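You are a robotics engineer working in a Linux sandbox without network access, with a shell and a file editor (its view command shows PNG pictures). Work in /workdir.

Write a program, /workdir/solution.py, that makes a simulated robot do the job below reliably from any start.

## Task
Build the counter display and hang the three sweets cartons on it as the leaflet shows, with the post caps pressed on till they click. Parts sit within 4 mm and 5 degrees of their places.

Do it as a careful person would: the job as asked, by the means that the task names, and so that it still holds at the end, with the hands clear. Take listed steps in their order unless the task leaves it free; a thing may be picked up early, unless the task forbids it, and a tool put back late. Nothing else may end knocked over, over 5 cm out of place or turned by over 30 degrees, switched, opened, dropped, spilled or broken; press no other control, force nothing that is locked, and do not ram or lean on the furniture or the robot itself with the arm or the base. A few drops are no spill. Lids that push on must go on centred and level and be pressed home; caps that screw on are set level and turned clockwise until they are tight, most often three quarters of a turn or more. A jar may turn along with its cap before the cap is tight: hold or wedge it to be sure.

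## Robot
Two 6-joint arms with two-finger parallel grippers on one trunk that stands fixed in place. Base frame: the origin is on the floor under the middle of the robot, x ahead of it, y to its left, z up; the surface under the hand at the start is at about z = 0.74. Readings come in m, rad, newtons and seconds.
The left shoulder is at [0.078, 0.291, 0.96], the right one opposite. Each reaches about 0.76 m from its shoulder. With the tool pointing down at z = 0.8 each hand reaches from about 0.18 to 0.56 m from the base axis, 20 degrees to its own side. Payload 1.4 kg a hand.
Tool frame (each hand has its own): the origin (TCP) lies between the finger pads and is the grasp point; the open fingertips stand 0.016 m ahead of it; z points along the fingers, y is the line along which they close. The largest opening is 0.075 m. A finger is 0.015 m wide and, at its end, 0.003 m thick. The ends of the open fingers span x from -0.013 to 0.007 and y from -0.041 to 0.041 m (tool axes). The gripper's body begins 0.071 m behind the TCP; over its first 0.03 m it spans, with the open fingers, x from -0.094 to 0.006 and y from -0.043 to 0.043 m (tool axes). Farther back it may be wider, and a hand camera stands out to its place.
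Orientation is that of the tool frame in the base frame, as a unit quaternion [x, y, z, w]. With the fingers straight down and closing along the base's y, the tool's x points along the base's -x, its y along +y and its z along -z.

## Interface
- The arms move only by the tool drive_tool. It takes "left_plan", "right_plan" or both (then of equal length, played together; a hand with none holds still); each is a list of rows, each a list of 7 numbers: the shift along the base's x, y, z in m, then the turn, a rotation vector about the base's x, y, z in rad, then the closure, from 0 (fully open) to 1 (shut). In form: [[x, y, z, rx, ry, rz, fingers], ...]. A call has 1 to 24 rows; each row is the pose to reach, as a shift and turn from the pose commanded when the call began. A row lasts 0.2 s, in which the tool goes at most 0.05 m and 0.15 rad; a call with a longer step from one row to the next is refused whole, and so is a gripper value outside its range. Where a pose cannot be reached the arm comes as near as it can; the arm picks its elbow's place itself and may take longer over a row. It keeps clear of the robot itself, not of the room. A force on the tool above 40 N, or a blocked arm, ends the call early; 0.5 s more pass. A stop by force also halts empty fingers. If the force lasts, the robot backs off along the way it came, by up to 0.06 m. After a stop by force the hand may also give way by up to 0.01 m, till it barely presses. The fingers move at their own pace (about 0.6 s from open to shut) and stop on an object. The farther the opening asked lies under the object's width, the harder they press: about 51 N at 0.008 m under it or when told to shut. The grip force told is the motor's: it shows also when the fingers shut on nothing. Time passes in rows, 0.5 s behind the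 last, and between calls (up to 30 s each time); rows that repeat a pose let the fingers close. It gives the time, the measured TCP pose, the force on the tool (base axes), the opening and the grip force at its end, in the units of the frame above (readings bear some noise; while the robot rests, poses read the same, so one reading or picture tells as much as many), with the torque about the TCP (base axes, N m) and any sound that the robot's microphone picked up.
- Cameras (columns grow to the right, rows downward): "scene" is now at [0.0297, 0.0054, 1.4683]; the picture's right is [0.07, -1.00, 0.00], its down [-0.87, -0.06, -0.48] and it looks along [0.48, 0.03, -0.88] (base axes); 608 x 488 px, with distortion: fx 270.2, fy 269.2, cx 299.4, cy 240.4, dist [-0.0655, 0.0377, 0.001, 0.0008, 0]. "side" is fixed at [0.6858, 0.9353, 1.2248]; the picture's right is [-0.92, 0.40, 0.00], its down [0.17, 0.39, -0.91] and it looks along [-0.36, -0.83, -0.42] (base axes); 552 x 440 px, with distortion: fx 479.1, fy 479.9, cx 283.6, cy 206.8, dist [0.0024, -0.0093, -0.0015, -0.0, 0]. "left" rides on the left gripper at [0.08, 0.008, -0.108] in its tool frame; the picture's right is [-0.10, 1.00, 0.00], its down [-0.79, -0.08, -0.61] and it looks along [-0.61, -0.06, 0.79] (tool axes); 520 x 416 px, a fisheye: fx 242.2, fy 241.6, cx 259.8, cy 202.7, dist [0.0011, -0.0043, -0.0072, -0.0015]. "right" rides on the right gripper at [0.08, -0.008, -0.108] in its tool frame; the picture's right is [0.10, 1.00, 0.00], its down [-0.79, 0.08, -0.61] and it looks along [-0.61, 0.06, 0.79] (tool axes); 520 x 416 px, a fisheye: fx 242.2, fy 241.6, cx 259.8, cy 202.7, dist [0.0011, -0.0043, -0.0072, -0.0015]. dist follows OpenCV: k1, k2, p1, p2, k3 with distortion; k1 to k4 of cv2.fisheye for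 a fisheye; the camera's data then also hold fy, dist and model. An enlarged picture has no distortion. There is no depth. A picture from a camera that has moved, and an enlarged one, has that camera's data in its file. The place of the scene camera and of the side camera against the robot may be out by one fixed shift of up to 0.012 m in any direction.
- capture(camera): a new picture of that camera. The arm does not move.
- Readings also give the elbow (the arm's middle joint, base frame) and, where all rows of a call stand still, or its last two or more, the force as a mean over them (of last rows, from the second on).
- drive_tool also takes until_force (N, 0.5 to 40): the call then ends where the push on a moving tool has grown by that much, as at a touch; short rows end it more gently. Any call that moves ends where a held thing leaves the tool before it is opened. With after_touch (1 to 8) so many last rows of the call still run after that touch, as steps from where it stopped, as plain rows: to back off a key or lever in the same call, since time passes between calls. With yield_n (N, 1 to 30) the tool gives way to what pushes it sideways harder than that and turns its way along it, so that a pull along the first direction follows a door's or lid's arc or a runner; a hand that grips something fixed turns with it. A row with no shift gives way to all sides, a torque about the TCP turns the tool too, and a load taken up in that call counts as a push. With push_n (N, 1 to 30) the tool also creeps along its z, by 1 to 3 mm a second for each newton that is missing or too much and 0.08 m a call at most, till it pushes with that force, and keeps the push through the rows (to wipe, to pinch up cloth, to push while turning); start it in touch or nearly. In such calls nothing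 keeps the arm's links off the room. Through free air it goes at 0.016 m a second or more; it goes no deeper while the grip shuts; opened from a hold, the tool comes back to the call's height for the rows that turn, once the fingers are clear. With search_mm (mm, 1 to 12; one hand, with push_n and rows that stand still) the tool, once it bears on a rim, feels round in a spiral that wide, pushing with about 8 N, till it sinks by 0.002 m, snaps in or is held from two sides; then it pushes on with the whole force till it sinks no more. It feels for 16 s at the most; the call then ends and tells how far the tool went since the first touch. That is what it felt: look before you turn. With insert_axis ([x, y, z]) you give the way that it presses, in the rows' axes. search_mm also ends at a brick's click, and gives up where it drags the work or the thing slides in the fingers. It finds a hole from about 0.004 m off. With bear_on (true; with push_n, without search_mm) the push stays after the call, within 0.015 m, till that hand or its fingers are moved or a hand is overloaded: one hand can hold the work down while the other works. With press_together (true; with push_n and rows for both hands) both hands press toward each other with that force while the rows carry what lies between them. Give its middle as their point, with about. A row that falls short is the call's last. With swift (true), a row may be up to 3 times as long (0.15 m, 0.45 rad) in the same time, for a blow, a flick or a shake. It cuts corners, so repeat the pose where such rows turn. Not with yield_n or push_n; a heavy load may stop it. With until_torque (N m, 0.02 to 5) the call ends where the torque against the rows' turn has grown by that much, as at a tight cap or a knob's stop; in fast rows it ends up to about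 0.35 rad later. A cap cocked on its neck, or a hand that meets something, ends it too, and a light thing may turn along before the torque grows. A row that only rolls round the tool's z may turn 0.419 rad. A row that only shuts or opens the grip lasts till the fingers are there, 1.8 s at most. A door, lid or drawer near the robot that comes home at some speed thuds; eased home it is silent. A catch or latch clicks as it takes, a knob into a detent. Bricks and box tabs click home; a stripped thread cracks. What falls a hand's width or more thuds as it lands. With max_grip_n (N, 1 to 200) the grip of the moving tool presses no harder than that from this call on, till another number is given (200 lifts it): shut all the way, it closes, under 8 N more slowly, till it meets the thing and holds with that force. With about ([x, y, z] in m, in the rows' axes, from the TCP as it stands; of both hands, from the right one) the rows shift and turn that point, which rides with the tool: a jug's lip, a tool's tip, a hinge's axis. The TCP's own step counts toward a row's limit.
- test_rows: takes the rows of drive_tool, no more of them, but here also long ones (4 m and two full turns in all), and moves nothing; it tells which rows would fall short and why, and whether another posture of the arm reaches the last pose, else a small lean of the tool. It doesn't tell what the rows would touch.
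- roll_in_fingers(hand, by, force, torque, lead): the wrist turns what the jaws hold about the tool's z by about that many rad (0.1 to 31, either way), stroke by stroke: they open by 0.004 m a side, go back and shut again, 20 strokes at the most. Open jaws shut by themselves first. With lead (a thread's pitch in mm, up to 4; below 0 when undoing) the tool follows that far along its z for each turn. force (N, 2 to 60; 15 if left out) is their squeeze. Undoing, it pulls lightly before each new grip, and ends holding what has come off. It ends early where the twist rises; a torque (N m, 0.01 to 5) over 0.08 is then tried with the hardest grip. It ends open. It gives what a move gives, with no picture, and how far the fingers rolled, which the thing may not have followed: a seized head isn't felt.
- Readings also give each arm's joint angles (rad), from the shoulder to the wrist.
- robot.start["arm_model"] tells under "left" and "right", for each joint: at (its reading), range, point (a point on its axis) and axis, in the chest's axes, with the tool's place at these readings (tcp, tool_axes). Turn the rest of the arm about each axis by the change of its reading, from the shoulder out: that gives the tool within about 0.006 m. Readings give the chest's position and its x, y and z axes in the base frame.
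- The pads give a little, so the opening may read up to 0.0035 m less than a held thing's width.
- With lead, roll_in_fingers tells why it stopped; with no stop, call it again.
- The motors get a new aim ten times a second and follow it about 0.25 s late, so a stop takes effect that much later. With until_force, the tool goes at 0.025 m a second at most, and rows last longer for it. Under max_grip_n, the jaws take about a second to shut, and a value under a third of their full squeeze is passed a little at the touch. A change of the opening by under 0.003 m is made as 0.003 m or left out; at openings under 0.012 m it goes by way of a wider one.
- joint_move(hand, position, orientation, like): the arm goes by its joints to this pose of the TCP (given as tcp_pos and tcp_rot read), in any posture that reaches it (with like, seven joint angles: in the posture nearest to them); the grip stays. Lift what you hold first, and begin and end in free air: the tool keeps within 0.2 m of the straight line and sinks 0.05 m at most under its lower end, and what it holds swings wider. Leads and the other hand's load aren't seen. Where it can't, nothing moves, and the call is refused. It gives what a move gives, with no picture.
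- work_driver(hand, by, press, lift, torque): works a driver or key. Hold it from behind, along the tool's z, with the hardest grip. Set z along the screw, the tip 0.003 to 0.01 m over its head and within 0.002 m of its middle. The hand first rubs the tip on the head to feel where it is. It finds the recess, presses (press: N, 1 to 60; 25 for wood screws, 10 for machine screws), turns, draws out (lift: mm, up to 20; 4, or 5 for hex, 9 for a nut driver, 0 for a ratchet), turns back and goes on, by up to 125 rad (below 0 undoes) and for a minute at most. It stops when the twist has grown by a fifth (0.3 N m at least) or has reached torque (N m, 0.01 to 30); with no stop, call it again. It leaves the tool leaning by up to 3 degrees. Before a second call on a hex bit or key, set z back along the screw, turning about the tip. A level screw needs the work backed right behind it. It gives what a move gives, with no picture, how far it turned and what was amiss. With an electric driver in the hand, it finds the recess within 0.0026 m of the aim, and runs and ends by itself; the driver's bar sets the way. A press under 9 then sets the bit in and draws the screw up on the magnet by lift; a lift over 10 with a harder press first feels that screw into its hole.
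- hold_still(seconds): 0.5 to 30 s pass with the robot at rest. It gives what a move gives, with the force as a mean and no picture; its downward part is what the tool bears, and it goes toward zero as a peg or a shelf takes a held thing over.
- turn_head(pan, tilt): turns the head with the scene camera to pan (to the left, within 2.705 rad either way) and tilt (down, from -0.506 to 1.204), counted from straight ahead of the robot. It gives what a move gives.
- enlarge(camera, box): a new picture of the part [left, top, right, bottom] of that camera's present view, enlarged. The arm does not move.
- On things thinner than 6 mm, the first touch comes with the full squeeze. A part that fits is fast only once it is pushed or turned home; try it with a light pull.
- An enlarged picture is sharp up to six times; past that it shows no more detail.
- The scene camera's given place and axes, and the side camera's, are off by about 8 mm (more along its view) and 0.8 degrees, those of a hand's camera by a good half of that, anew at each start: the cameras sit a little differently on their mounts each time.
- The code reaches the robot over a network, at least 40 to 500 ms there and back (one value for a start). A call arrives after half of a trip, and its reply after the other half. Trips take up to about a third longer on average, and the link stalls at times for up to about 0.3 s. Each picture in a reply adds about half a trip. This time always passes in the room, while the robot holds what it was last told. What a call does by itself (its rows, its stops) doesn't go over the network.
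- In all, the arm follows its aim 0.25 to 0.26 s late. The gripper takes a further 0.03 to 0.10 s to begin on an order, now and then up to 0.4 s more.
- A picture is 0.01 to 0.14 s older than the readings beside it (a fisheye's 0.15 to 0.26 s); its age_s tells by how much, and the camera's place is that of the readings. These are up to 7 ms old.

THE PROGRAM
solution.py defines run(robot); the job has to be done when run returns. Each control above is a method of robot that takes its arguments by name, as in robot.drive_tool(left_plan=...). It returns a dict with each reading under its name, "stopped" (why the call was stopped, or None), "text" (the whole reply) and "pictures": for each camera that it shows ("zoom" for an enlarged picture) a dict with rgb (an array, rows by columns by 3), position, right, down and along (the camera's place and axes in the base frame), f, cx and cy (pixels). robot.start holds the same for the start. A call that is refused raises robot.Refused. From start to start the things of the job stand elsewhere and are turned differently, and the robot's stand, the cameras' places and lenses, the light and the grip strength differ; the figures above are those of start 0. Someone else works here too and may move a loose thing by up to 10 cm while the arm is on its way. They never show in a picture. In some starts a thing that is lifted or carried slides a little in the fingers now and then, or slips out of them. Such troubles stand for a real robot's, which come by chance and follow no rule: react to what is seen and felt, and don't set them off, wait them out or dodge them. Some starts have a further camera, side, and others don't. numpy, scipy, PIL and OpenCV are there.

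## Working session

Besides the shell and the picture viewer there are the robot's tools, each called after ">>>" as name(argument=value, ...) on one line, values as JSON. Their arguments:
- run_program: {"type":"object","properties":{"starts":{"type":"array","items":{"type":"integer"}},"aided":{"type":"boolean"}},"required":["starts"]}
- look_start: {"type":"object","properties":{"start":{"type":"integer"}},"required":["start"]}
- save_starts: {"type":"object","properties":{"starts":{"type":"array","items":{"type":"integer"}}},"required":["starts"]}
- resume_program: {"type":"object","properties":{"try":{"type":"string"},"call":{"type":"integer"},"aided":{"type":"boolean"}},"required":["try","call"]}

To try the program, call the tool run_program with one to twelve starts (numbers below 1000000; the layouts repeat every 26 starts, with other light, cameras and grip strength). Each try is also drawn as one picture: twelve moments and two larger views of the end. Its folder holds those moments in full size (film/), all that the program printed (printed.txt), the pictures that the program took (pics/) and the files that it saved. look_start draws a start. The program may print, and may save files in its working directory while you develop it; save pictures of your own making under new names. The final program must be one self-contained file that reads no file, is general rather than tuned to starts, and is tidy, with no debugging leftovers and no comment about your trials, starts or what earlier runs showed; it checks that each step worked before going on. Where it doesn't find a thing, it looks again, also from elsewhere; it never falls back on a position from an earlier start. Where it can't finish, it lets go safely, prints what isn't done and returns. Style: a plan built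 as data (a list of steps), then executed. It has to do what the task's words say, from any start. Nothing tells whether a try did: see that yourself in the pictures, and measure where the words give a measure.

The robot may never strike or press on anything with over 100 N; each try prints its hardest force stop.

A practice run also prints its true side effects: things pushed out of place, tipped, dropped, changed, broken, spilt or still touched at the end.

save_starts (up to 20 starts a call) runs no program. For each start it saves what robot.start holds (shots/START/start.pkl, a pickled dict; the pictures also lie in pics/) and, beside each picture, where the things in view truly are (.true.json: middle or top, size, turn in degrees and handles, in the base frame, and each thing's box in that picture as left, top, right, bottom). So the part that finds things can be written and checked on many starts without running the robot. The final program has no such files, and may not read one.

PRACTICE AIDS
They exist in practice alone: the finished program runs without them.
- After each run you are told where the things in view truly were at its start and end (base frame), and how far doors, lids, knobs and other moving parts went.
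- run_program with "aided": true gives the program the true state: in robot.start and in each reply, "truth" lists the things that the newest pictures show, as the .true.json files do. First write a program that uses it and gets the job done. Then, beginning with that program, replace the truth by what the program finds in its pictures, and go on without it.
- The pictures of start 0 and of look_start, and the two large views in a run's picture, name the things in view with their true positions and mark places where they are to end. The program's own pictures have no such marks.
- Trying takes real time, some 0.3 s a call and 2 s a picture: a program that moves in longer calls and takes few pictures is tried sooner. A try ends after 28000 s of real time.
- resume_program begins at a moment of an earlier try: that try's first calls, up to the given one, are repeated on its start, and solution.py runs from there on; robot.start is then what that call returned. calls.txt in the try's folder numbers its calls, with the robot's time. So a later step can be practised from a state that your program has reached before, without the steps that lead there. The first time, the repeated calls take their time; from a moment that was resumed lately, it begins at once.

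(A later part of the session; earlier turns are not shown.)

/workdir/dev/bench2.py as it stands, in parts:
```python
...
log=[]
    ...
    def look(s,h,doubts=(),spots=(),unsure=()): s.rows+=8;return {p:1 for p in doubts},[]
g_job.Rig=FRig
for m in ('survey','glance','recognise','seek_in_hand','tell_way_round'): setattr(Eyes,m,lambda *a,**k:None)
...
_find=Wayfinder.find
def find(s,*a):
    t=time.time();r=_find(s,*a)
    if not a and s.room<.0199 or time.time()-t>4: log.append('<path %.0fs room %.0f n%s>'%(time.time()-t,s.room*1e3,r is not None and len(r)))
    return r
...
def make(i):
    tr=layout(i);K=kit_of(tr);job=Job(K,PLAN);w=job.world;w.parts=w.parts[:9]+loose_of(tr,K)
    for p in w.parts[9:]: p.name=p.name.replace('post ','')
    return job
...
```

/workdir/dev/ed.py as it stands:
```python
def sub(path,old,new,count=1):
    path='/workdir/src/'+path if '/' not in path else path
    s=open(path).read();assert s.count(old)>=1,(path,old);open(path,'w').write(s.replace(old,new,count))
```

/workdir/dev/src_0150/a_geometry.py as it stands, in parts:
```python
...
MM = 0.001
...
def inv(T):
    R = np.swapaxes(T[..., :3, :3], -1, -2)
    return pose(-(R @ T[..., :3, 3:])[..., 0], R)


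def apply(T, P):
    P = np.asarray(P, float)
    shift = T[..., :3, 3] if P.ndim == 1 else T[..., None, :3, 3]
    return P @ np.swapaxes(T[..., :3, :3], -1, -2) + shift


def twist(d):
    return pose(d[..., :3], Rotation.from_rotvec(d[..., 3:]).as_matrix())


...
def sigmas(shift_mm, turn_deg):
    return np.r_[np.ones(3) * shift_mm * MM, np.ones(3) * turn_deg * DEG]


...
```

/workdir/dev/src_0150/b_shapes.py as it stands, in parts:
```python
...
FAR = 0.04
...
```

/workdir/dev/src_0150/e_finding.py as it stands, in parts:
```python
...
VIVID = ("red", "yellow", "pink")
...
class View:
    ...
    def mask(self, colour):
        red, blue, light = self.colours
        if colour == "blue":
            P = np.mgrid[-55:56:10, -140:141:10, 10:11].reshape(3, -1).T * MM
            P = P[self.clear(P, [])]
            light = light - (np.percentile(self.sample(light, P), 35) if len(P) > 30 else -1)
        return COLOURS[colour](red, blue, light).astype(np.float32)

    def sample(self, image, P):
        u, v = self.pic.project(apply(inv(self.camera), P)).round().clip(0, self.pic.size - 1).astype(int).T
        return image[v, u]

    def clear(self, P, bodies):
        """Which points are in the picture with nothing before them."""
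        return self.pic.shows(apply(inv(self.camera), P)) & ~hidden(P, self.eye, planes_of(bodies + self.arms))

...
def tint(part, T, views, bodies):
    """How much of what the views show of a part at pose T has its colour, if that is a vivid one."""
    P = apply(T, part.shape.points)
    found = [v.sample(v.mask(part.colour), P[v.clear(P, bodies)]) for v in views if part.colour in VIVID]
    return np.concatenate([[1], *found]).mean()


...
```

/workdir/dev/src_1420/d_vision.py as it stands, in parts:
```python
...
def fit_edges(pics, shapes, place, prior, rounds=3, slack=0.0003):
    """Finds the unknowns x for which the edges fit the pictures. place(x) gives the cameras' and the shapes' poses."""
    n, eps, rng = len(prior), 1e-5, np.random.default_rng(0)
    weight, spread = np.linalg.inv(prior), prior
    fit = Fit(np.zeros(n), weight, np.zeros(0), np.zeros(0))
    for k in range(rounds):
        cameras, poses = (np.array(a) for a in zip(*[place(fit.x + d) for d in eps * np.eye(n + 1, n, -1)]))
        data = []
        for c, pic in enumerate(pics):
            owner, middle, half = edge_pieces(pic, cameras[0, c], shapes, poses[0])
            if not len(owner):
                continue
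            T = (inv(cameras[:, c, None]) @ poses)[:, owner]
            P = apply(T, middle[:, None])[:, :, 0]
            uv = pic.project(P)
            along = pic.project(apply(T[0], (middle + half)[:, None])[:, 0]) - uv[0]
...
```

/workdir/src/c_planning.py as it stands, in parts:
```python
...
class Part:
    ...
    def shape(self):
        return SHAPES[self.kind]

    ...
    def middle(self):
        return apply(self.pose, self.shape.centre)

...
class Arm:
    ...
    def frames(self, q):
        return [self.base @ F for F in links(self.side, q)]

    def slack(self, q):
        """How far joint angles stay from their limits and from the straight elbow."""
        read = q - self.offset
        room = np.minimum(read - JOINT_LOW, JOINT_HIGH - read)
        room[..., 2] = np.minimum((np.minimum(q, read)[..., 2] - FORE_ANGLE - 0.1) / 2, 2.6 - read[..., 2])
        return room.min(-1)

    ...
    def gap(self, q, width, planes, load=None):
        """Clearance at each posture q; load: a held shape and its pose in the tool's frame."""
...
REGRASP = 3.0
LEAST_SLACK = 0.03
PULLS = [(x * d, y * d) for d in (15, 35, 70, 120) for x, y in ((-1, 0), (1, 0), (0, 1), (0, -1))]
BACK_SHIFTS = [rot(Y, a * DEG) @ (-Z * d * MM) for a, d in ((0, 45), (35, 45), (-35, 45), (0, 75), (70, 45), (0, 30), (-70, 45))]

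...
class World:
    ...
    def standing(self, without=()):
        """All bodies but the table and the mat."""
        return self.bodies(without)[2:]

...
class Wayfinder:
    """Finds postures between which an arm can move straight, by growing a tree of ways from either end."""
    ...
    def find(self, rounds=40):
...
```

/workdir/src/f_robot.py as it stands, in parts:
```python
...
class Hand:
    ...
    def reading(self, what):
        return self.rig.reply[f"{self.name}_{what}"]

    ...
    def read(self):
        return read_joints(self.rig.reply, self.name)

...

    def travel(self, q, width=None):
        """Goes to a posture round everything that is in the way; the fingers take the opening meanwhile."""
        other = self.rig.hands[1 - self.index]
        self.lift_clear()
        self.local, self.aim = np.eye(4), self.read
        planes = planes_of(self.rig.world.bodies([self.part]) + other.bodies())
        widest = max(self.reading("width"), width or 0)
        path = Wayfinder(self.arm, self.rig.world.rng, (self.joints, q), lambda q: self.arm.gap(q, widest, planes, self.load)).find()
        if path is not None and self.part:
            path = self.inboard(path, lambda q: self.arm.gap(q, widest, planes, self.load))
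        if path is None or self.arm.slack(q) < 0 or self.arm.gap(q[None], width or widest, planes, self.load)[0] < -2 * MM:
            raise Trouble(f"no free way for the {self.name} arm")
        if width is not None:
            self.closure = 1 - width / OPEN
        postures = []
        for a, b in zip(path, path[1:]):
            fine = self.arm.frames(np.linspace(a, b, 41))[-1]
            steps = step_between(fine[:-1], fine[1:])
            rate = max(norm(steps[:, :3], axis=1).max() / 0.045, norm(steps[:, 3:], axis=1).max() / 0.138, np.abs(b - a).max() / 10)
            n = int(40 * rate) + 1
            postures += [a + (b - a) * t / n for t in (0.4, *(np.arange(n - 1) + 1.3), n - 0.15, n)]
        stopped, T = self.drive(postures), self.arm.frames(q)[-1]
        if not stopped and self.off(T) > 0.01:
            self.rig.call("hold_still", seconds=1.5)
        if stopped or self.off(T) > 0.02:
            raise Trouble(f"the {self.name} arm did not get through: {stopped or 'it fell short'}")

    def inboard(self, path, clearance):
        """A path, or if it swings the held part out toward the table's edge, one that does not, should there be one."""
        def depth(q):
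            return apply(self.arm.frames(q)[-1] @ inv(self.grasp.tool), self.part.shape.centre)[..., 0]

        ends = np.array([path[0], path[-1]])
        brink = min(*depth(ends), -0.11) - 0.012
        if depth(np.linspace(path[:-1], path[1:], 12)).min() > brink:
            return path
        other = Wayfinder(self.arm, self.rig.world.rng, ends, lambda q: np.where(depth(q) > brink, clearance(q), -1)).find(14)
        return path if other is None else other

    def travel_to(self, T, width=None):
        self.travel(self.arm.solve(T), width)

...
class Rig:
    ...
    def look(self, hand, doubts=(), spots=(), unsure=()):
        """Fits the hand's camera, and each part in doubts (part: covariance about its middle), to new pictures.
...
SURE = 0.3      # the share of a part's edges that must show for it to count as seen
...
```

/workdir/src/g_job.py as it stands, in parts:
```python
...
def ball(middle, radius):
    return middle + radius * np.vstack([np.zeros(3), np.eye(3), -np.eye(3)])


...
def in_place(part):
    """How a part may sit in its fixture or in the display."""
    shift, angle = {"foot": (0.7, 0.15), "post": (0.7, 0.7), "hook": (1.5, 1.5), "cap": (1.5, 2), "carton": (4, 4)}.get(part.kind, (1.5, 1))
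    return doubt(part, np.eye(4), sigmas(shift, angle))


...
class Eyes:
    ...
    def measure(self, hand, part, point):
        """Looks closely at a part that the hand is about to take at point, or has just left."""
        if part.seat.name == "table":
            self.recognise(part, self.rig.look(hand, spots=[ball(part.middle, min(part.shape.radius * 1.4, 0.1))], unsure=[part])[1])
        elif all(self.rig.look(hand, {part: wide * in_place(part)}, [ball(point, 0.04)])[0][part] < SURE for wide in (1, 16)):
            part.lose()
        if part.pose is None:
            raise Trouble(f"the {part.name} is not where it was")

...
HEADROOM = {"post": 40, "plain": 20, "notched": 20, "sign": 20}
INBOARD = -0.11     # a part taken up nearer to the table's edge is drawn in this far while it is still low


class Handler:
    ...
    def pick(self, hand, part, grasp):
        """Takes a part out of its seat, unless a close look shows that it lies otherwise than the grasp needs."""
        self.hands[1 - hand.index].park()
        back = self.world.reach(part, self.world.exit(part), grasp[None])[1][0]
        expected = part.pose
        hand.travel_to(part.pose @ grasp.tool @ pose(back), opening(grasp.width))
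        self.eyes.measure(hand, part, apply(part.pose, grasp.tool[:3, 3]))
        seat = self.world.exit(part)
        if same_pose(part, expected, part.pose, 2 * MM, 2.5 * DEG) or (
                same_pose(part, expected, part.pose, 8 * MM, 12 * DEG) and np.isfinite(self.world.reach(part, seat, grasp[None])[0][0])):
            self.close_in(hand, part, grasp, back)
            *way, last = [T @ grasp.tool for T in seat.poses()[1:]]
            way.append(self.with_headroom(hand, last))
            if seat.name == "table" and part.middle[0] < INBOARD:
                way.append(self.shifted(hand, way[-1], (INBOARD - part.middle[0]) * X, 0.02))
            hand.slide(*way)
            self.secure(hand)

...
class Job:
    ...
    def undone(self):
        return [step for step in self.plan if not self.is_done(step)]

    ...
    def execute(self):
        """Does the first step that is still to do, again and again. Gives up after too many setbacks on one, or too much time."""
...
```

```bash
cd /workdir && PYTHONPATH=dev python3 - <<'E'
from ed import sub
sub('e_finding.py','''    """How much of what the views show of a part at pose T has its colour, if that is a vivid one."""
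    P = apply(T, part.shape.points)
    found = [v.sample(v.mask(part.colour), P[v.clear(P, bodies)]) for v in views if part.colour in VIVID]
''','''    """How much of what the views show of a part at pose T has its colour, if that is vivid, or black high above the foot."""
    P, telling = apply(T, part.shape.points), part.colour in VIVID or part.colour == "black" and T[2, 3] > 0.2
    found = [v.sample(v.mask(part.colour), P[v.clear(P, bodies)]) for v in views if telling]
''')
sub('g_job.py','''        """Looks closely at a part that the hand is about to take at point, or has just left."""
        if part.seat.name == "table":''','''        """Looks closely at a part that the hand is about to take at point, or has just left."""
        def missing(wide):
            quality, views = self.rig.look(hand, {part: wide * in_place(part)}, [ball(point, 0.04)])
            bare = part.kind == "cap" and tint(part, part.pose, views, self.world.standing([part])) < 0.3
            return quality[part] < SURE or bare     # by its edges alone, a post's bare top may pass for a cap

        if part.seat.name == "table":''')
sub('g_job.py','''        elif all(self.rig.look(hand, {part: wide * in_place(part)}, [ball(point, 0.04)])[0][part] < SURE for wide in (1, 16)):''','''        elif missing(1) and missing(16):''')
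sub('g_job.py','''INBOARD = -0.11     # a part taken up nearer to the table's edge is drawn in this far while it is still low
''','')
sub('g_job.py','''        """Takes a part out of its seat, unless a close look shows that it lies otherwise than the grasp needs."""
''','''        """Takes a part out of its seat, unless a close look shows that it lies otherwise than the grasp needs.

        One that lay near the table's edge is drawn in while it is still low.
        """
''')
sub('c_planning.py','''LEAST_SLACK = 0.03
''','''LEAST_SLACK = 0.03
INBOARD = -0.11     # from this x on, a part is well away from the table's front edge
''')
sub('f_robot.py','''        widest = max(self.reading("width"), width or 0)
        path = Wayfinder(self.arm, self.rig.world.rng, (self.joints, q), lambda q: self.arm.gap(q, widest, planes, self.load)).find()
        if path is not None and self.part:
            path = self.inboard(path, lambda q: self.arm.gap(q, widest, planes, self.load))
''','''        widest = max(self.reading("width"), width or 0)
        path = self.way_to(q, lambda q: self.arm.gap(q, widest, planes, self.load))
''')
s=open('src/f_robot.py').read()
a,b=s.index('    def inboard(self'),s.index('    def travel_to(self')
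s=s[:a]+s[b:]
open('src/f_robot.py','w').write(s)
sub('f_robot.py','''    def travel(self, q, width=None):''','''    def way_to(self, goal, clearance):
        """A path to a posture, or None. If there is a roomy one, it does not swing a held part out toward the table's edge."""
        def depth(q):
            return apply(self.arm.frames(q)[-1] @ inv(self.grasp.tool), self.part.shape.centre)[..., 0]

        ends, rng = np.array([self.joints, goal]), self.rig.world.rng
        path = Wayfinder(self.arm, rng, ends, clearance).find()
        if path is None or not self.part:
            return path
        brink = min(*depth(ends), INBOARD) - 0.012
        if depth(np.linspace(path[:-1], path[1:], 12)).min() > brink:
            return path
        inner = Wayfinder(self.arm, rng, ends, lambda q: np.where(depth(q) > brink, clearance(q), -1)).find(rounds=14)
        return path if inner is None else inner

    def travel(self, q, width=None):''')
sub('/workdir/dev/bench2.py','''def find(s,*a):
    t=time.time();r=_find(s,*a)
    if not a and''','''def find(s,**a):
    t=time.time();r=_find(s,**a)
    if not a and''')
sub('/workdir/dev/bench2.py','''g_job.Rig=FRig''','''g_job.Rig=FRig;g_job.tint=lambda *a:1''')
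E
diff <(cat dev/src_0150/[a-g]*.py) <(cat src/[a-g]*.py) | cut -c1-170
```

```text
739a740
> INBOARD = -0.11     # from this x on, a part is well away from the table's front edge
1188c1189
<     def find(self):
---
>     def find(self, rounds=40):
1190c1191
<         for k, room in enumerate(np.linspace(0.027, 0.004, 40)):
---
>         for k, room in enumerate(np.linspace(0.027, 0.004, 40)[:rounds]):
1769,1771c1770,1772
<     """How much of what the views show of a part at pose T has its colour, if that is a vivid one."""
<     P = apply(T, part.shape.points)
<     found = [v.sample(v.mask(part.colour), P[v.clear(P, bodies)]) for v in views if part.colour in VIVID]
---
>     """How much of what the views show of a part at pose T has its colour, if that is vivid, or black high above the foot."""
>     P, telling = apply(T, part.shape.points), part.colour in VIVID or part.colour == "black" and T[2, 3] > 0.2
>     found = [v.sample(v.mask(part.colour), P[v.clear(P, bodies)]) for v in views if telling]
2067a2069,2083
>     def way_to(self, goal, clearance):
>         """A path to a posture, or None. If there is a roomy one, it does not swing a held part out toward the table's edge."""
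>         def depth(q):
>             return apply(self.arm.frames(q)[-1] @ inv(self.grasp.tool), self.part.shape.centre)[..., 0]
> 
>         ends, rng = np.array([self.joints, goal]), self.rig.world.rng
>         path = Wayfinder(self.arm, rng, ends, clearance).find()
>         if path is None or not self.part:
>             return path
>         brink = min(*depth(ends), INBOARD) - 0.012
>         if depth(np.linspace(path[:-1], path[1:], 12)).min() > brink:
>             return path
>         inner = Wayfinder(self.arm, rng, ends, lambda q: np.where(depth(q) > brink, clearance(q), -1)).find(rounds=14)
>         return path if inner is None else inner
> 
2075c2091
<         path = Wayfinder(self.arm, self.rig.world.rng, (self.joints, q), lambda q: self.arm.gap(q, widest, planes, self.load)).find()
---
>         path = self.way_to(q, lambda q: self.arm.gap(q, widest, planes, self.load))
2505a2522,2526
>         def missing(wide):
>             quality, views = self.rig.look(hand, {part: wide * in_place(part)}, [ball(point, 0.04)])
>             bare = part.kind == "cap" and tint(part, part.pose, views, self.world.standing([part])) < 0.3
>             return quality[part] < SURE or bare     # by its edges alone, a post's bare top may pass for a cap
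> 
2508c2529
<         elif all(self.rig.look(hand, {part: wide * in_place(part)}, [ball(point, 0.04)])[0][part] < SURE for wide in (1, 16)):
---
>         elif missing(1) and missing(16):
2636c2657,2660
<         """Takes a part out of its seat, unless a close look shows that it lies otherwise than the grasp needs."""
---
>         """Takes a part out of its seat, unless a close look shows that it lies otherwise than the grasp needs.
> 
>         One that lay near the table's edge is drawn in while it is still low.
>         """
2647c2671,2674
<             hand.slide(*way, self.with_headroom(hand, last))
---
>             way.append(self.with_headroom(hand, last))
>             if seat.name == "table" and part.middle[0] < INBOARD:
>                 way.append(self.shifted(hand, way[-1], (INBOARD - part.middle[0]) * X, 0.02))
>             hand.slide(*way)
2659c2686,2690
<         poses = pose(np.linspace(0, 60 if hand.baffled else HEADROOM.get(hand.part.kind, 0), 5)[:, None] * MM * Z) @ T
---
>         return self.shifted(hand, T, (60 if hand.baffled else HEADROOM.get(hand.part.kind, 0)) * MM * Z, 0.01)
> 
>     def shifted(self, hand, T, shift, room):
>         """Tool pose T, moved by as much of a shift as leaves the arm and its load that room, or the room that they have at T."""
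>         poses = pose(np.linspace(0, 1, max(5, int(norm(shift) / 0.01)))[:, None] * shift) @ T
2662,2663c2693,2694
<         easy = (hand.arm.slack(q) > 2 * LEAST_SLACK) & (clear > min(clear[0] - MM, 0.01))
<         return poses[np.append(easy[1:], False).argmin()]
---
>         easy = (hand.arm.slack(q) > 2 * LEAST_SLACK) & (clear > min(clear[0] - MM, room))
>         return poses[np.append(easy[1:] & (np.abs(np.diff(q, axis=0)).max(1) < 0.35), False).argmin()]
```

```bash
cd /workdir && PYTHONPATH=dev python3 - <<'E'
from ed import sub
sub('g_job.py','''            if seat.name == "table" and part.middle[0] < INBOARD:''','''            if seat.name == "table" and part.kind not in HEADROOM and part.middle[0] < INBOARD:''')
sub('g_job.py','''        One that lay near the table's edge is drawn in while it is still low.''','''        A small one that lay near the table's edge is drawn in while it is still low.''')
E
cd dev; export OMP_NUM_THREADS=1; (for g in "$(seq 0 12)" "$(seq 13 25)"; do timeout 500 python3 bench2.py $g 2>&1 | cut -c1-210 | head -16 & done; wait) | sort -n
```

```text
0 (0.415 0.08) 12s rows 532s <behind cap 1.1 1.2 5.0> cap:l>table(4) plain:l>air(7) hook:r>notch 1(5) hook:r>rail 0(7) cap:l>top 0(6) pink:r>table(6) 
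1 (0.465 0.08) 10s rows 466s plain:l>air(7) sign:l>air(7) cap:l>table(7) <path 0s room 15 n3> cap:r>top 1(4) 
2 (0.515 0.08) 13s rows 531s <behind yellow sweets carton 9.0 4.2 4.1> <behind yellow sweets carton 8.1 4.2 4.1> <behind yellow sweets carton 4.2 4.2 4.1> plain:l>air(8) hook:r>air(8) sign:l>air(8) cap:r>table(
3 (0.515 0.08) 12s rows 512s <behind cap 9.0 7.5 6.7> <behind cap 8.1 7.5 6.7> <behind cap 7.5 7.5 6.7> plain:l>air(7) hook:r>rail 0(6) sign:l>air(8) cap:r>top 1(7) red:r>table(7) 
4 (0.415 -0.07) 9s rows 464s plain:l>air(8) <path 0s room 11 n4> yellow:r>table(8) 
5 (0.415 0.08) 10s rows 529s plain:l>air(7) hook:r>rail 0(6) cap:l>table(7) <path 0s room 13 n4> red:r>table(6) 
6 (0.415 0.08) 12s rows 565s <behind cap 2.3 5.0 5.2> <path 0s room 19 n5> cap:r>table(6) plain:l>air(8) hook:r>rail 0(6) red:r>table(7) yellow:r>table(7) 
7 (0.415 0.08) 16s rows 538s <behind cap 9.0 4.9 4.9> <behind cap 5.5 4.9 4.9> <behind cap 4.9 4.9 4.9> plain:l>air(8) <path 0s room 19 n4> hook:r>rail 0(6) cap:r>table(12) <path 0s room 18 n4> red:l>table(6) 
8 (0.515 0.13) 10s rows 538s plain:l>air(7) hook:r>air(8) sign:l>air(7) cap:l>table(7) 
9 (0.515 -0.02) 12s rows 544s <behind cap 2.0 3.3 9.0> cap:r>table(5) plain:l>air(7) sign:l>air(8) cap:r>table(7) yellow:r>table(6) 
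10 (0.465 0.03) 18s rows 528s <behind yellow sweets carton 3.2 3.5 3.5> <behind yellow sweets carton 2.4 3.5 3.5> yellow:r>table(5) plain:l>air(7) sign:l>air(7) cap:l>table(7) <path 0s room 17 n4> cap:r>top 1(7
11 (0.415 -0.07) 12s rows 478s plain:l>air(8) hook:r>notch 2(5) <path 0s room 18 n5> <path 0s room 18 n4> cap:r>top 0(6) cap:r>top 1(6) red:l>table(7) 
12 (0.465 0.03) 11s rows 553s plain:l>air(7) hook:r>air(8) hook:r>air(7) sign:l>air(7) 
13 (0.465 -0.02) 11s rows 568s plain:l>air(8) hook:r>rail 0(7) sign:l>air(7) cap:r>table(7) yellow:l>table(6) pink:r>peg 2(4) 
14 (0.415 0.03) 13s rows 577s <behind cap 3.9 7.4 9.0> cap:r>table(8) plain:l>air(8) hook:r>notch 1(6) hook:r>rail 0(7) cap:r>table(7) red:r>table(8) <path 0s room 17 n4> 
15 (0.465 0.13) 11s rows 549s <behind cap 1.7 3.2 3.2> cap:r>table(5) plain:l>air(7) sign:l>air(8) pink:r>table(6) 
16 (0.415 0.03) 11s rows 558s plain:l>air(8) hook:r>rail 0(6) hook:r>rail 0(6) <path 1s room 10 n6> pink:r>table(6) 
17 (0.465 0.03) 12s rows 553s plain:l>air(7) sign:l>air(7) cap:r>table(7) cap:r>table(7) pink:r>table(7) 
18 (0.415 0.08) 12s rows 603s plain:l>air(8) hook:r>air(10) hook:l>notch 0(5) hook:l>notch 2(7) cap:l>table(7) red:r>table(8) 
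19 (0.365 0.13) 17s rows 598s <behind cap 1.1 1.6 6.3> cap:l>table(4) plain:l>air(10) hook:l>notch 1(8) hook:l>air(8) cap:l>top 1(6) <path 0s room 19 n6> yellow:r>table(7) <path 0s room 19 n7> pink:r>table(8) 
20 (0.465 0.03) 12s rows 542s plain:l>air(7) hook:r>rail 0(7) sign:l>air(7) <path 1s room 9 n4> red:l>table(6) 
21 (0.465 -0.07) 11s rows 560s plain:l>air(8) hook:r>air(7) sign:l>air(7) cap:r>table(7) red:l>table(6) 
22 (0.415 -0.02) 9s rows 466s plain:l>air(8) hook:r>notch 0(5) hook:r>notch 1(4) red:r>table(7) <path 0s room 18 n4> <path 0s room 16 n5> 
23 (0.465 0.03) 13s rows 612s plain:l>air(7) hook:r>air(8) hook:r>air(7) sign:l>air(7) red:r>table(6) yellow:r>table(6) pink:r>table(6) 
24 (0.465 0.13) 17s rows 615s <behind red sweets carton 3.6 3.1 3.1> <behind red sweets carton 1.6 3.1 3.1> plain:l>air(7) hook:l>notch 2(7) hook:r>rail 0(7) sign:l>air(8) yellow:r>table(7) 
25 (0.515 -0.02) 11s rows 561s plain:l>air(7) hook:r>rail 0(6) sign:l>air(8) cap:l>table(7) yellow:r>table(6) 
```

```bash
cd /workdir && for n in 1002 1007 1009 1011 1012; do echo "== $n"; cat runs/036_start$n/printed.txt | cut -c1-150; done; cd dev; export OMP_NUM_THREADS=1; (timeout 250 python3 bench3.py 0 9 2>&1 | cut -c1-170 | head -14 & timeout 250 python3 bench3.py 10 19 2>&1 | cut -c1-170 | head -14; wait)
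```

```text
== 1002
Setback: the hook slipped out of the left hand.
== 1007
Setback: no cap is to be found.
Setback: the cap is not where it was.
Setback: no free way for the right arm.
Setback: no free way for the right arm.
Setback: no free way for the right arm.
Setback: no free way for the right arm.
Setback: no free way for the right arm.
Setback: no free way for the right arm.
== 1009
Setback: the right hand did not get hold of the plain pegboard.
Setback: the cap is not where it was.
Setback: no cap is to be found.
== 1011
Setback: the red carton slipped out of the left hand.
== 1012
Setback: the hook is not to be made out in the left hand.
ok 0 L22 top 0 at [-37, 87, 22] up [1.0, 0.0, 0.0] 2s cap:r>top 0(6)
ok 1 L12 notch 2 at [-107, -132, 7] up [0.2, -1.0, 0.0] 2s hook:r>air(10)
ok 2 L21 grooves notched at [-35, 96, 13] up [1.0, 0.0, 0.0] 2s notched:l>air(11)
ok 3 L21 socket 1 at [57, -96, 20] up [1.0, 0.0, 0.0] 1s post:r>air(7)
ok 4 L18 peg 2 at [-34, -160, 36] up [0.0, -1.0, 0.0] 7s pink:l>air(12)
ok 5 L17 peg 0 at [-104, -145, 17] up [1.0, 0.0, 0.0] 2s <path 1s room 6 n4> red:l>table(7)
ok 6 L11 notch 2 at [-20, 4, 40] up [-0.9, 0.0, 0.4] 1s hook:l>air(9)
ok 7 L24 top 0 at [-60, -61, 24] up [0.0, -1.0, 0.0] 2s cap:l>table(12)
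ok 8 L18 notch 0 at [-26, -137, 40] up [-0.9, 0.0, 0.4] 1s hook:r>notch 0(5)
ok 10 L20 peg 2 at [-154, -46, 26] up [0.0, -1.0, 0.0] 1s pink:l>table(8)
ok 11 L3 socket 1 at [-83, -148, 20] up [-1.0, 0.0, 0.0] 0s
ok 12 L15 grooves notched at [-83, -14, 13] up [-1.0, 0.0, 0.0] 2s notched:l>air(11)
ok 13 L23 peg 1 at [-157, -160, 26] up [0.0, -1.0, 0.0] 2s yellow:r>table(9)
ok 14 L3 peg 0 at [-24, 55, 36] up [0.0, -1.0, 0.0] 7s red:l>air(11)
ok 15 L24 top 1 at [-97, -350, 12] up [-1.0, 0.0, 0.0] 0s
ok 16 L14 grooves sign at [-103, -6, 13] up [-1.0, 0.0, 0.0] 2s sign:r>grooves sign(5)
ok 17 L19 peg 0 at [-17, -23, 27] up [-1.0, 0.0, 0.0] 3s red:r>table(12) <path 0s room 19 n8> <path 1s room 8 n5>
ok 18 L23 notch 1 at [-27, -175, 32] up [-0.9, 0.0, 0.4] 0s
```

View /workdir/runs/036_start1007/film.png

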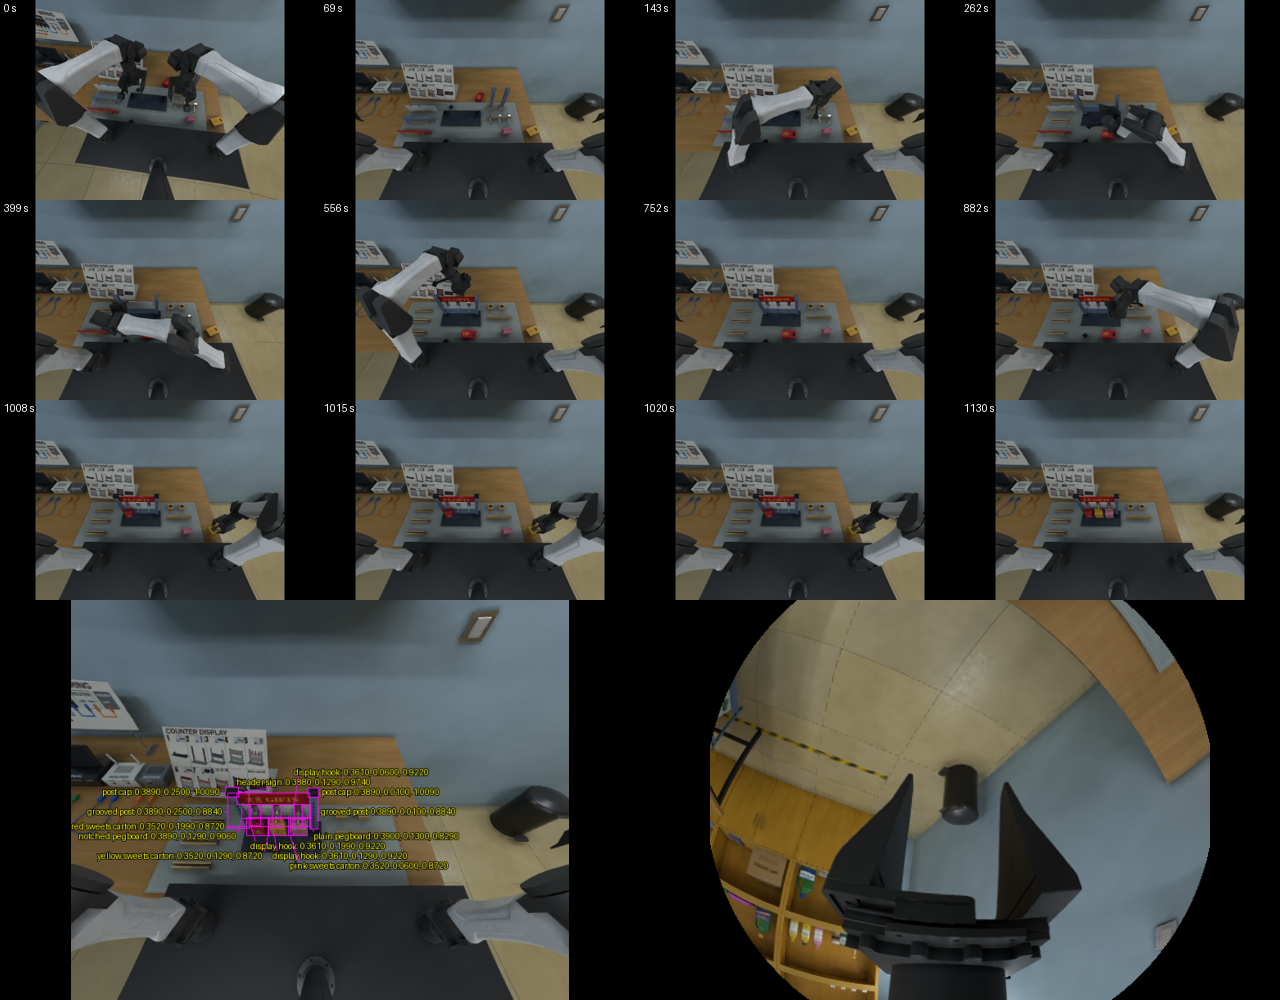

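```bash
cd /workdir && awk '$2>975 && $2<1075' runs/036_start1007/calls.txt | awk '{printf "%s:%s:%s ", $1, $2, substr($4,1,1)} END{print ""}' | fold -w 220; ls runs/036_start1007/pics | grep -v json | sort -n | awk -F_ '$1>640' | tr '\n' ' ' | fold -w 220; grep -l "no free way" runs/03*/trace.txt | while read f; do echo $f $(grep -c "no free way" $f); done; cat dev/bench1.py | head -30
```

```text
563:975.1:d 564:978.0:d 565:979.1:d 566:980.2:d 567:981.0:d 568:983.0:d 569:983.1:c 570:983.2:e 571:983.4:e 572:983.9:c 573:989.8:d 574:994.6:d 575:994.7:c 576:994.8:e 577:994.9:e 578:1002.3:d 579:1003.3:d 580:1004.9:d 5
81:1006.3:d 582:1006.4:c 583:1006.7:e 584:1006.8:e 585:1008.2:c 586:1008.5:c 587:1008.6:e 588:1008.8:e 589:1009.1:c 590:1010.5:c 591:1010.8:c 592:1011.0:e 593:1011.1:e 594:1011.5:c 595:1012.8:c 596:1013.1:c 597:1013.3:e 
598:1013.4:e 599:1013.8:c 600:1015.1:c 601:1015.4:c 602:1015.5:e 603:1015.7:e 604:1016.0:c 605:1017.2:c 606:1017.5:c 607:1017.7:e 608:1017.8:e 609:1018.1:c 610:1019.6:c 611:1019.9:c 612:1020.1:e 613:1020.2:e 614:1020.5:c
 615:1023.5:d 616:1025.7:d 617:1026.9:d 618:1027.9:d 619:1029.8:d 620:1029.9:c 621:1030.1:e 622:1030.2:e 623:1035.7:d 624:1035.7:c 625:1035.9:e 626:1036.2:e 627:1041.7:d 628:1042.7:d 629:1044.3:d 630:1045.7:d 631:1045.7:
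c 632:1045.9:e 633:1046.0:e 634:1052.0:d 635:1053.8:d 636:1053.9:c 637:1054.0:e 638:1055.3:d 639:1058.3:d 640:1059.3:d 641:1060.3:d 642:1062.3:d 643:1062.4:c 644:1062.5:e 645:1062.9:c 646:1068.9:d 647:1069.7:d 648:1069.7
:c 649:1069.9:e 650:1070.0:e 
641_right.png 642_zoom.png 643_zoom.png 644_scene.png 645_scene.png 646_right.png 647_zoom.png 648_zoom.png 649_scene.png 650_scene.png 651_right.png 652_zoom.png 653_zoom.png 654_scene.png 660_right.png 661_zoom.png 662
_zoom.png 664_right.png 665_zoom.png 666_zoom.png 671_right.png 672_zoom.png 673_zoom.png 676_right.png 677_zoom.png 683_right.png 684_zoom.png 685_scene.png 688_right.png 689_zoom.png 690_zoom.png 694_right.png 695_zoom
.png 696_zoom.png 701_right.png 702_zoom.png 703_zoom.png 705_right.png 706_zoom.png 707_zoom.png 712_right.png 713_zoom.png 714_zoom.png 717_right.png 718_zoom.png 726_right.png 727_zoom.png 730_zoom.png runs/032_start319/trace.txt 1
runs/033_start335/trace.txt 1
runs/034_start340/trace.txt 1
runs/034_start343/trace.txt 1
runs/034_start344/trace.txt 6
runs/035_start350/trace.txt 4
runs/035_start359/trace.txt 1
from bench0 import *
import copy
def loose_of(truth,K):
    out=[]
    for t in truth:
        n=t['name']
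        if 'carton' in n or 'cap' in n:
            kind='cap' if 'cap' in n else 'carton'
            c=apply(inv(K),t['centre']);h=7.5 if kind=='cap' else 48
            # yaw is that of the long (y) axis
            R=rot(Z,(t['yaw']-90)*DEG)@rot(Y,t['tilt']*DEG)
            if 0<t['tilt']<60 and kind=='cap': R=rot(Y if abs(c[1])<.42 else -X,t['tilt']*DEG*np.sign(c[0] if abs(c[1])<.42 else c[1]))@rot(Z,(t['yaw']-90)*DEG)
            T=pose(c,R)@at(z=-h)
            if t['tilt']==0: T[2,3]=0 if c[2]>h*MM-.003 else -.009
            out.append(Part(n,kind,T,resting(T),n.split()[0] if kind=='carton' else None))
    return out
def kit_parts():
    start=[('post','holder 0'),('post','holder 1'),('plain','rack plain'),('notched','rack notched'),('hook','rail 0'),('hook','rail 1'),('hook','rail 2'),('sign','rack sign')]
    return [Part(k,k,SEATS[s].pose,SEATS[s]) for k,s in start]
GOALS=['socket 0','socket 1','grooves plain','grooves notched','notch 0','notch 1','notch 2','grooves sign','top 0','top 1','peg 0','peg 1','peg 2']
def bring(w,p,goal,without=()):
    out='';held=None;total=None
    for _ in range(5):
        leg=w.route(p,held if held is not None else w.pickups(p,without),goal,without)
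        if leg is None: return None,out+' FAIL'
        total=total or leg.cost
        out+=' %s>%s'%(HANDS[leg.grasp.hand][0],'goal' if leg.final else leg.seat.name)
        held=None if leg.taker is None else replace(leg.taker[None],cost=np.zeros(1))
        p.pose=leg.seat.pose;p.seat=leg.seat
        if leg.final: p.pose=goal.pose;return total,out
```

```bash
cd /workdir && for r in 034_start344 035_start350 034_start343 034_start340; do echo == $r; grep -B3 -A1 "no free way" runs/$r/trace.txt | grep -E "leg|TROUBLE|press|present|look for" | cut -c1-150 | head -16; done
```

```text
== 034_start344
[54 131/280] TROUBLE the right hand did not get hold of the cap 
[55 134/287] TROUBLE no free way for the right arm 
[56 137/292] TROUBLE no free way for the right arm 
[57 140/298] TROUBLE no free way for the right arm 
[58 143/304] TROUBLE no free way for the right arm 
[59 146/309] TROUBLE no free way for the right arm 
[60 150/317] TROUBLE no free way for the right arm 
== 035_start350
[191 308/510] leg notched pegboard 2.2 left at [-4.0, -36.0, 90.0] z [0.75, -0.0, -0.66] w49 -> grooves notched [25.0, 0.0, 115.0]
[191 308/510] TROUBLE no free way for the left arm 
[196 308/519] leg notched pegboard 3.9 left at [-4.0, -36.0, 90.0] z [0.75, -0.0, -0.66] w49 -> grooves notched [25.0, 0.0, 115.0]
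[196 308/519] TROUBLE no free way for the left arm 
[201 308/529] leg notched pegboard 4.3 left at [-4.0, -36.0, 90.0] z [0.75, -0.0, -0.66] w49 -> grooves notched [25.0, 0.0, 139.0]
[201 308/529] TROUBLE no free way for the left arm 
[206 308/539] leg notched pegboard 5.4 left at [-4.0, -36.0, 90.0] z [0.75, -0.0, -0.66] w49 -> grooves notched [25.0, 0.0, 115.0]
[206 308/539] TROUBLE no free way for the left arm 
== 034_start343
[101 156/369] leg plain pegboard 6.4 left at [1.0, 57.0, 63.0] z [-0.01, 0.26, -0.97] w6 -> air [-85.0, -113.0, 222.0]
[106 165/392] TROUBLE no free way for the right arm 
== 034_start340
[444 686/1619] leg cap 1.5 right at [7.0, 0.0, 21.0] z [-0.63, -0.01, -0.77] w29 -> top 1 [25.0, -120.0, 252.0]
[444 686/1619] TROUBLE no free way for the right arm 
```

```bash
cd /workdir/dev && cat > bench5.py <<'E'
# how often does the way search fail, and would more rounds help? jittered layouts
from bench2 import *
import bench2
stats=[]
def find(s,rounds=40):
    t=time.time();r=bench2._find(s,rounds=rounds)
    if r is None and rounds!=14:
        t1=time.time();r=bench2._find(s,rounds=160);log.append('<NOWAY %.1fs then %s %.1fs gaps %s slack %s>'%(t1-t,r is not None and len(r),time.time()-t1,(s.end_gaps*1e3).round(),s.arm.slack(s.ends).round(2)))
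    return r
Wayfinder.find=find
for n in range(int(sys.argv[1]),int(sys.argv[2])):
    i=int(sys.argv[3:][n%len(sys.argv[3:])]);rng=np.random.default_rng(n)
    log.clear();t=time.time();job=make(i);w=job.world;w.seed=n;w.rng=rng
    for a in w.arms: a.offset=rng.normal(size=6)*[.01,.01,.015,.03,.03,.03];a.base=a.base@twist(rng.normal(size=6)*sigmas(3,.4))
    job.execute();print(n,i,'%.0fs'%(time.time()-t),*[l for l in log if 'NOWAY' in l or 'TROUBLE' in l],'UNDONE' if job.undone() else '',flush=True)
E
cd /workdir && PYTHONPATH=dev python3 - <<'E'
from ed import sub
sub('c_planning.py','''        for k, room in enumerate(np.linspace(0.027, 0.004, 40)[:rounds]):
            self.room = min(room, FAR / 2)
''','''        for k in range(rounds):
            self.room = np.clip(0.027 - 0.00059 * k, 0.004, FAR / 2)
''')
E
cd dev; export OMP_NUM_THREADS=1; (timeout 200 python3 bench5.py 0 10 19 2>&1 | cut -c1-300 | head -14 & timeout 200 python3 bench5.py 10 24 16 20 4 18 24 5 19 2>&1 | cut -c1-300 | head -16; wait)
```

```text
10 18 13s 
11 24 15s 
12 5 10s 
13 19 13s 
14 16 11s 
15 20 11s 
16 4 8s 
17 18 12s 
18 24 16s 
19 5 10s 
20 19 20s 
21 16 10s 
22 20 11s 
23 4 9s 
0 19 20s 
1 19 14s 
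2 19 18s 
3 19 19s 
4 19 15s 
5 19 15s 
6 19 14s 
7 19 16s <NOWAY 0.9s then 6 0.7s gaps [20. 18.] slack [0.63 0.22]> 
8 19 26s <NOWAY 1.0s then False 4.2s gaps [24.  7.] slack [0.73 0.15]> <TROUBLE no free way for the right arm > <NOWAY 1.1s then 5 3.8s gaps [24.  7.] slack [0.73 0.15]> 
9 19 18s <NOWAY 0.9s then 5 1.3s gaps [14.  9.] slack [0.44 0.13]> 
```

```bash
cd /workdir && PYTHONPATH=dev python3 - <<'E'
from ed import sub
sub('c_planning.py','''    def find(self, rounds=40):
''','''    def find(self, rounds=200):
        """A path, or None. With each round, less room will do."""
''')
sub('f_robot.py','''        path = self.way_to(q, lambda q: self.arm.gap(q, widest, planes, self.load))
        if path is None or self.arm.slack(q) < 0 or self.arm.gap(q[None], width or widest, planes, self.load)[0] < -2 * MM:
''','''        blocked = self.arm.slack(q) < 0 or self.arm.gap(q[None], width or widest, planes, self.load)[0] < -2 * MM
        path = None if blocked else self.way_to(q, lambda q: self.arm.gap(q, widest, planes, self.load))
        if path is None:
''')
E
sed -i 's/def find(s,rounds=40):/def find(s,rounds=200):/' dev/bench5.py
cd dev; export OMP_NUM_THREADS=1; (timeout 200 python3 bench5.py 5 12 19 2>&1 | cut -c1-300 | head -14 & timeout 200 python3 bench5.py 30 40 0 1 2 6 7 8 9 10 14 22 2>&1 | cut -c1-300 | head -16; wait); cd ..; cat build.py
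```

```text
5 19 14s 
6 19 15s 
7 19 16s 
8 19 18s 
9 19 16s 
10 19 14s 
11 19 17s 
30 0 11s 
31 1 9s 
32 2 12s 
33 6 15s 
34 7 16s 
35 8 9s 
36 9 11s 
37 10 17s 
38 14 14s 
39 22 8s 
"""Joins src/*.py into solution.py, without the development lines."""
import ast, collections, glob, re
parts = ["\n".join(l for l in open(f).read().split("\n") if not l.rstrip().endswith("# DEV")).strip("\n") for f in sorted(glob.glob("/workdir/src/*.py"))]
text = re.sub(r"\n{4,}", "\n\n\n", "\n\n\n".join(parts)) + "\n"
tree = ast.parse(text)
words = collections.Counter(re.findall(r"[A-Za-z_]\w*", text))
names = set()
for node in ast.walk(tree):
    if isinstance(node, (ast.FunctionDef, ast.ClassDef)): names.add(node.name)
    elif isinstance(node, ast.Name) and isinstance(node.ctx, ast.Store): names.add(node.id)
    elif isinstance(node, ast.alias): names.add(node.asname or node.name)
    elif isinstance(node, ast.arg): names.add(node.arg)
print("unused:", sorted(n for n in names if words[n] == 1 and n not in ("run",) and not n.startswith("__")))
assert "TRACE" not in text and "DEBUG" not in text
open("/workdir/solution.py", "w").write(text)
print(len(text.split("\n")), "lines; longest", max(map(len, text.split("\n"))))
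```

```bash
cd /workdir && python3 build.py && cp solution.py dev/built_037.py && cp -r src dev/src_0210 && python3 -c "import ast,solution; print(len(solution.PLAN))"; grep -n -i -E "start [0-9]|trial|debug|run 0" solution.py | head
```

```text
unused: []
3073 lines; longest 142
15
```

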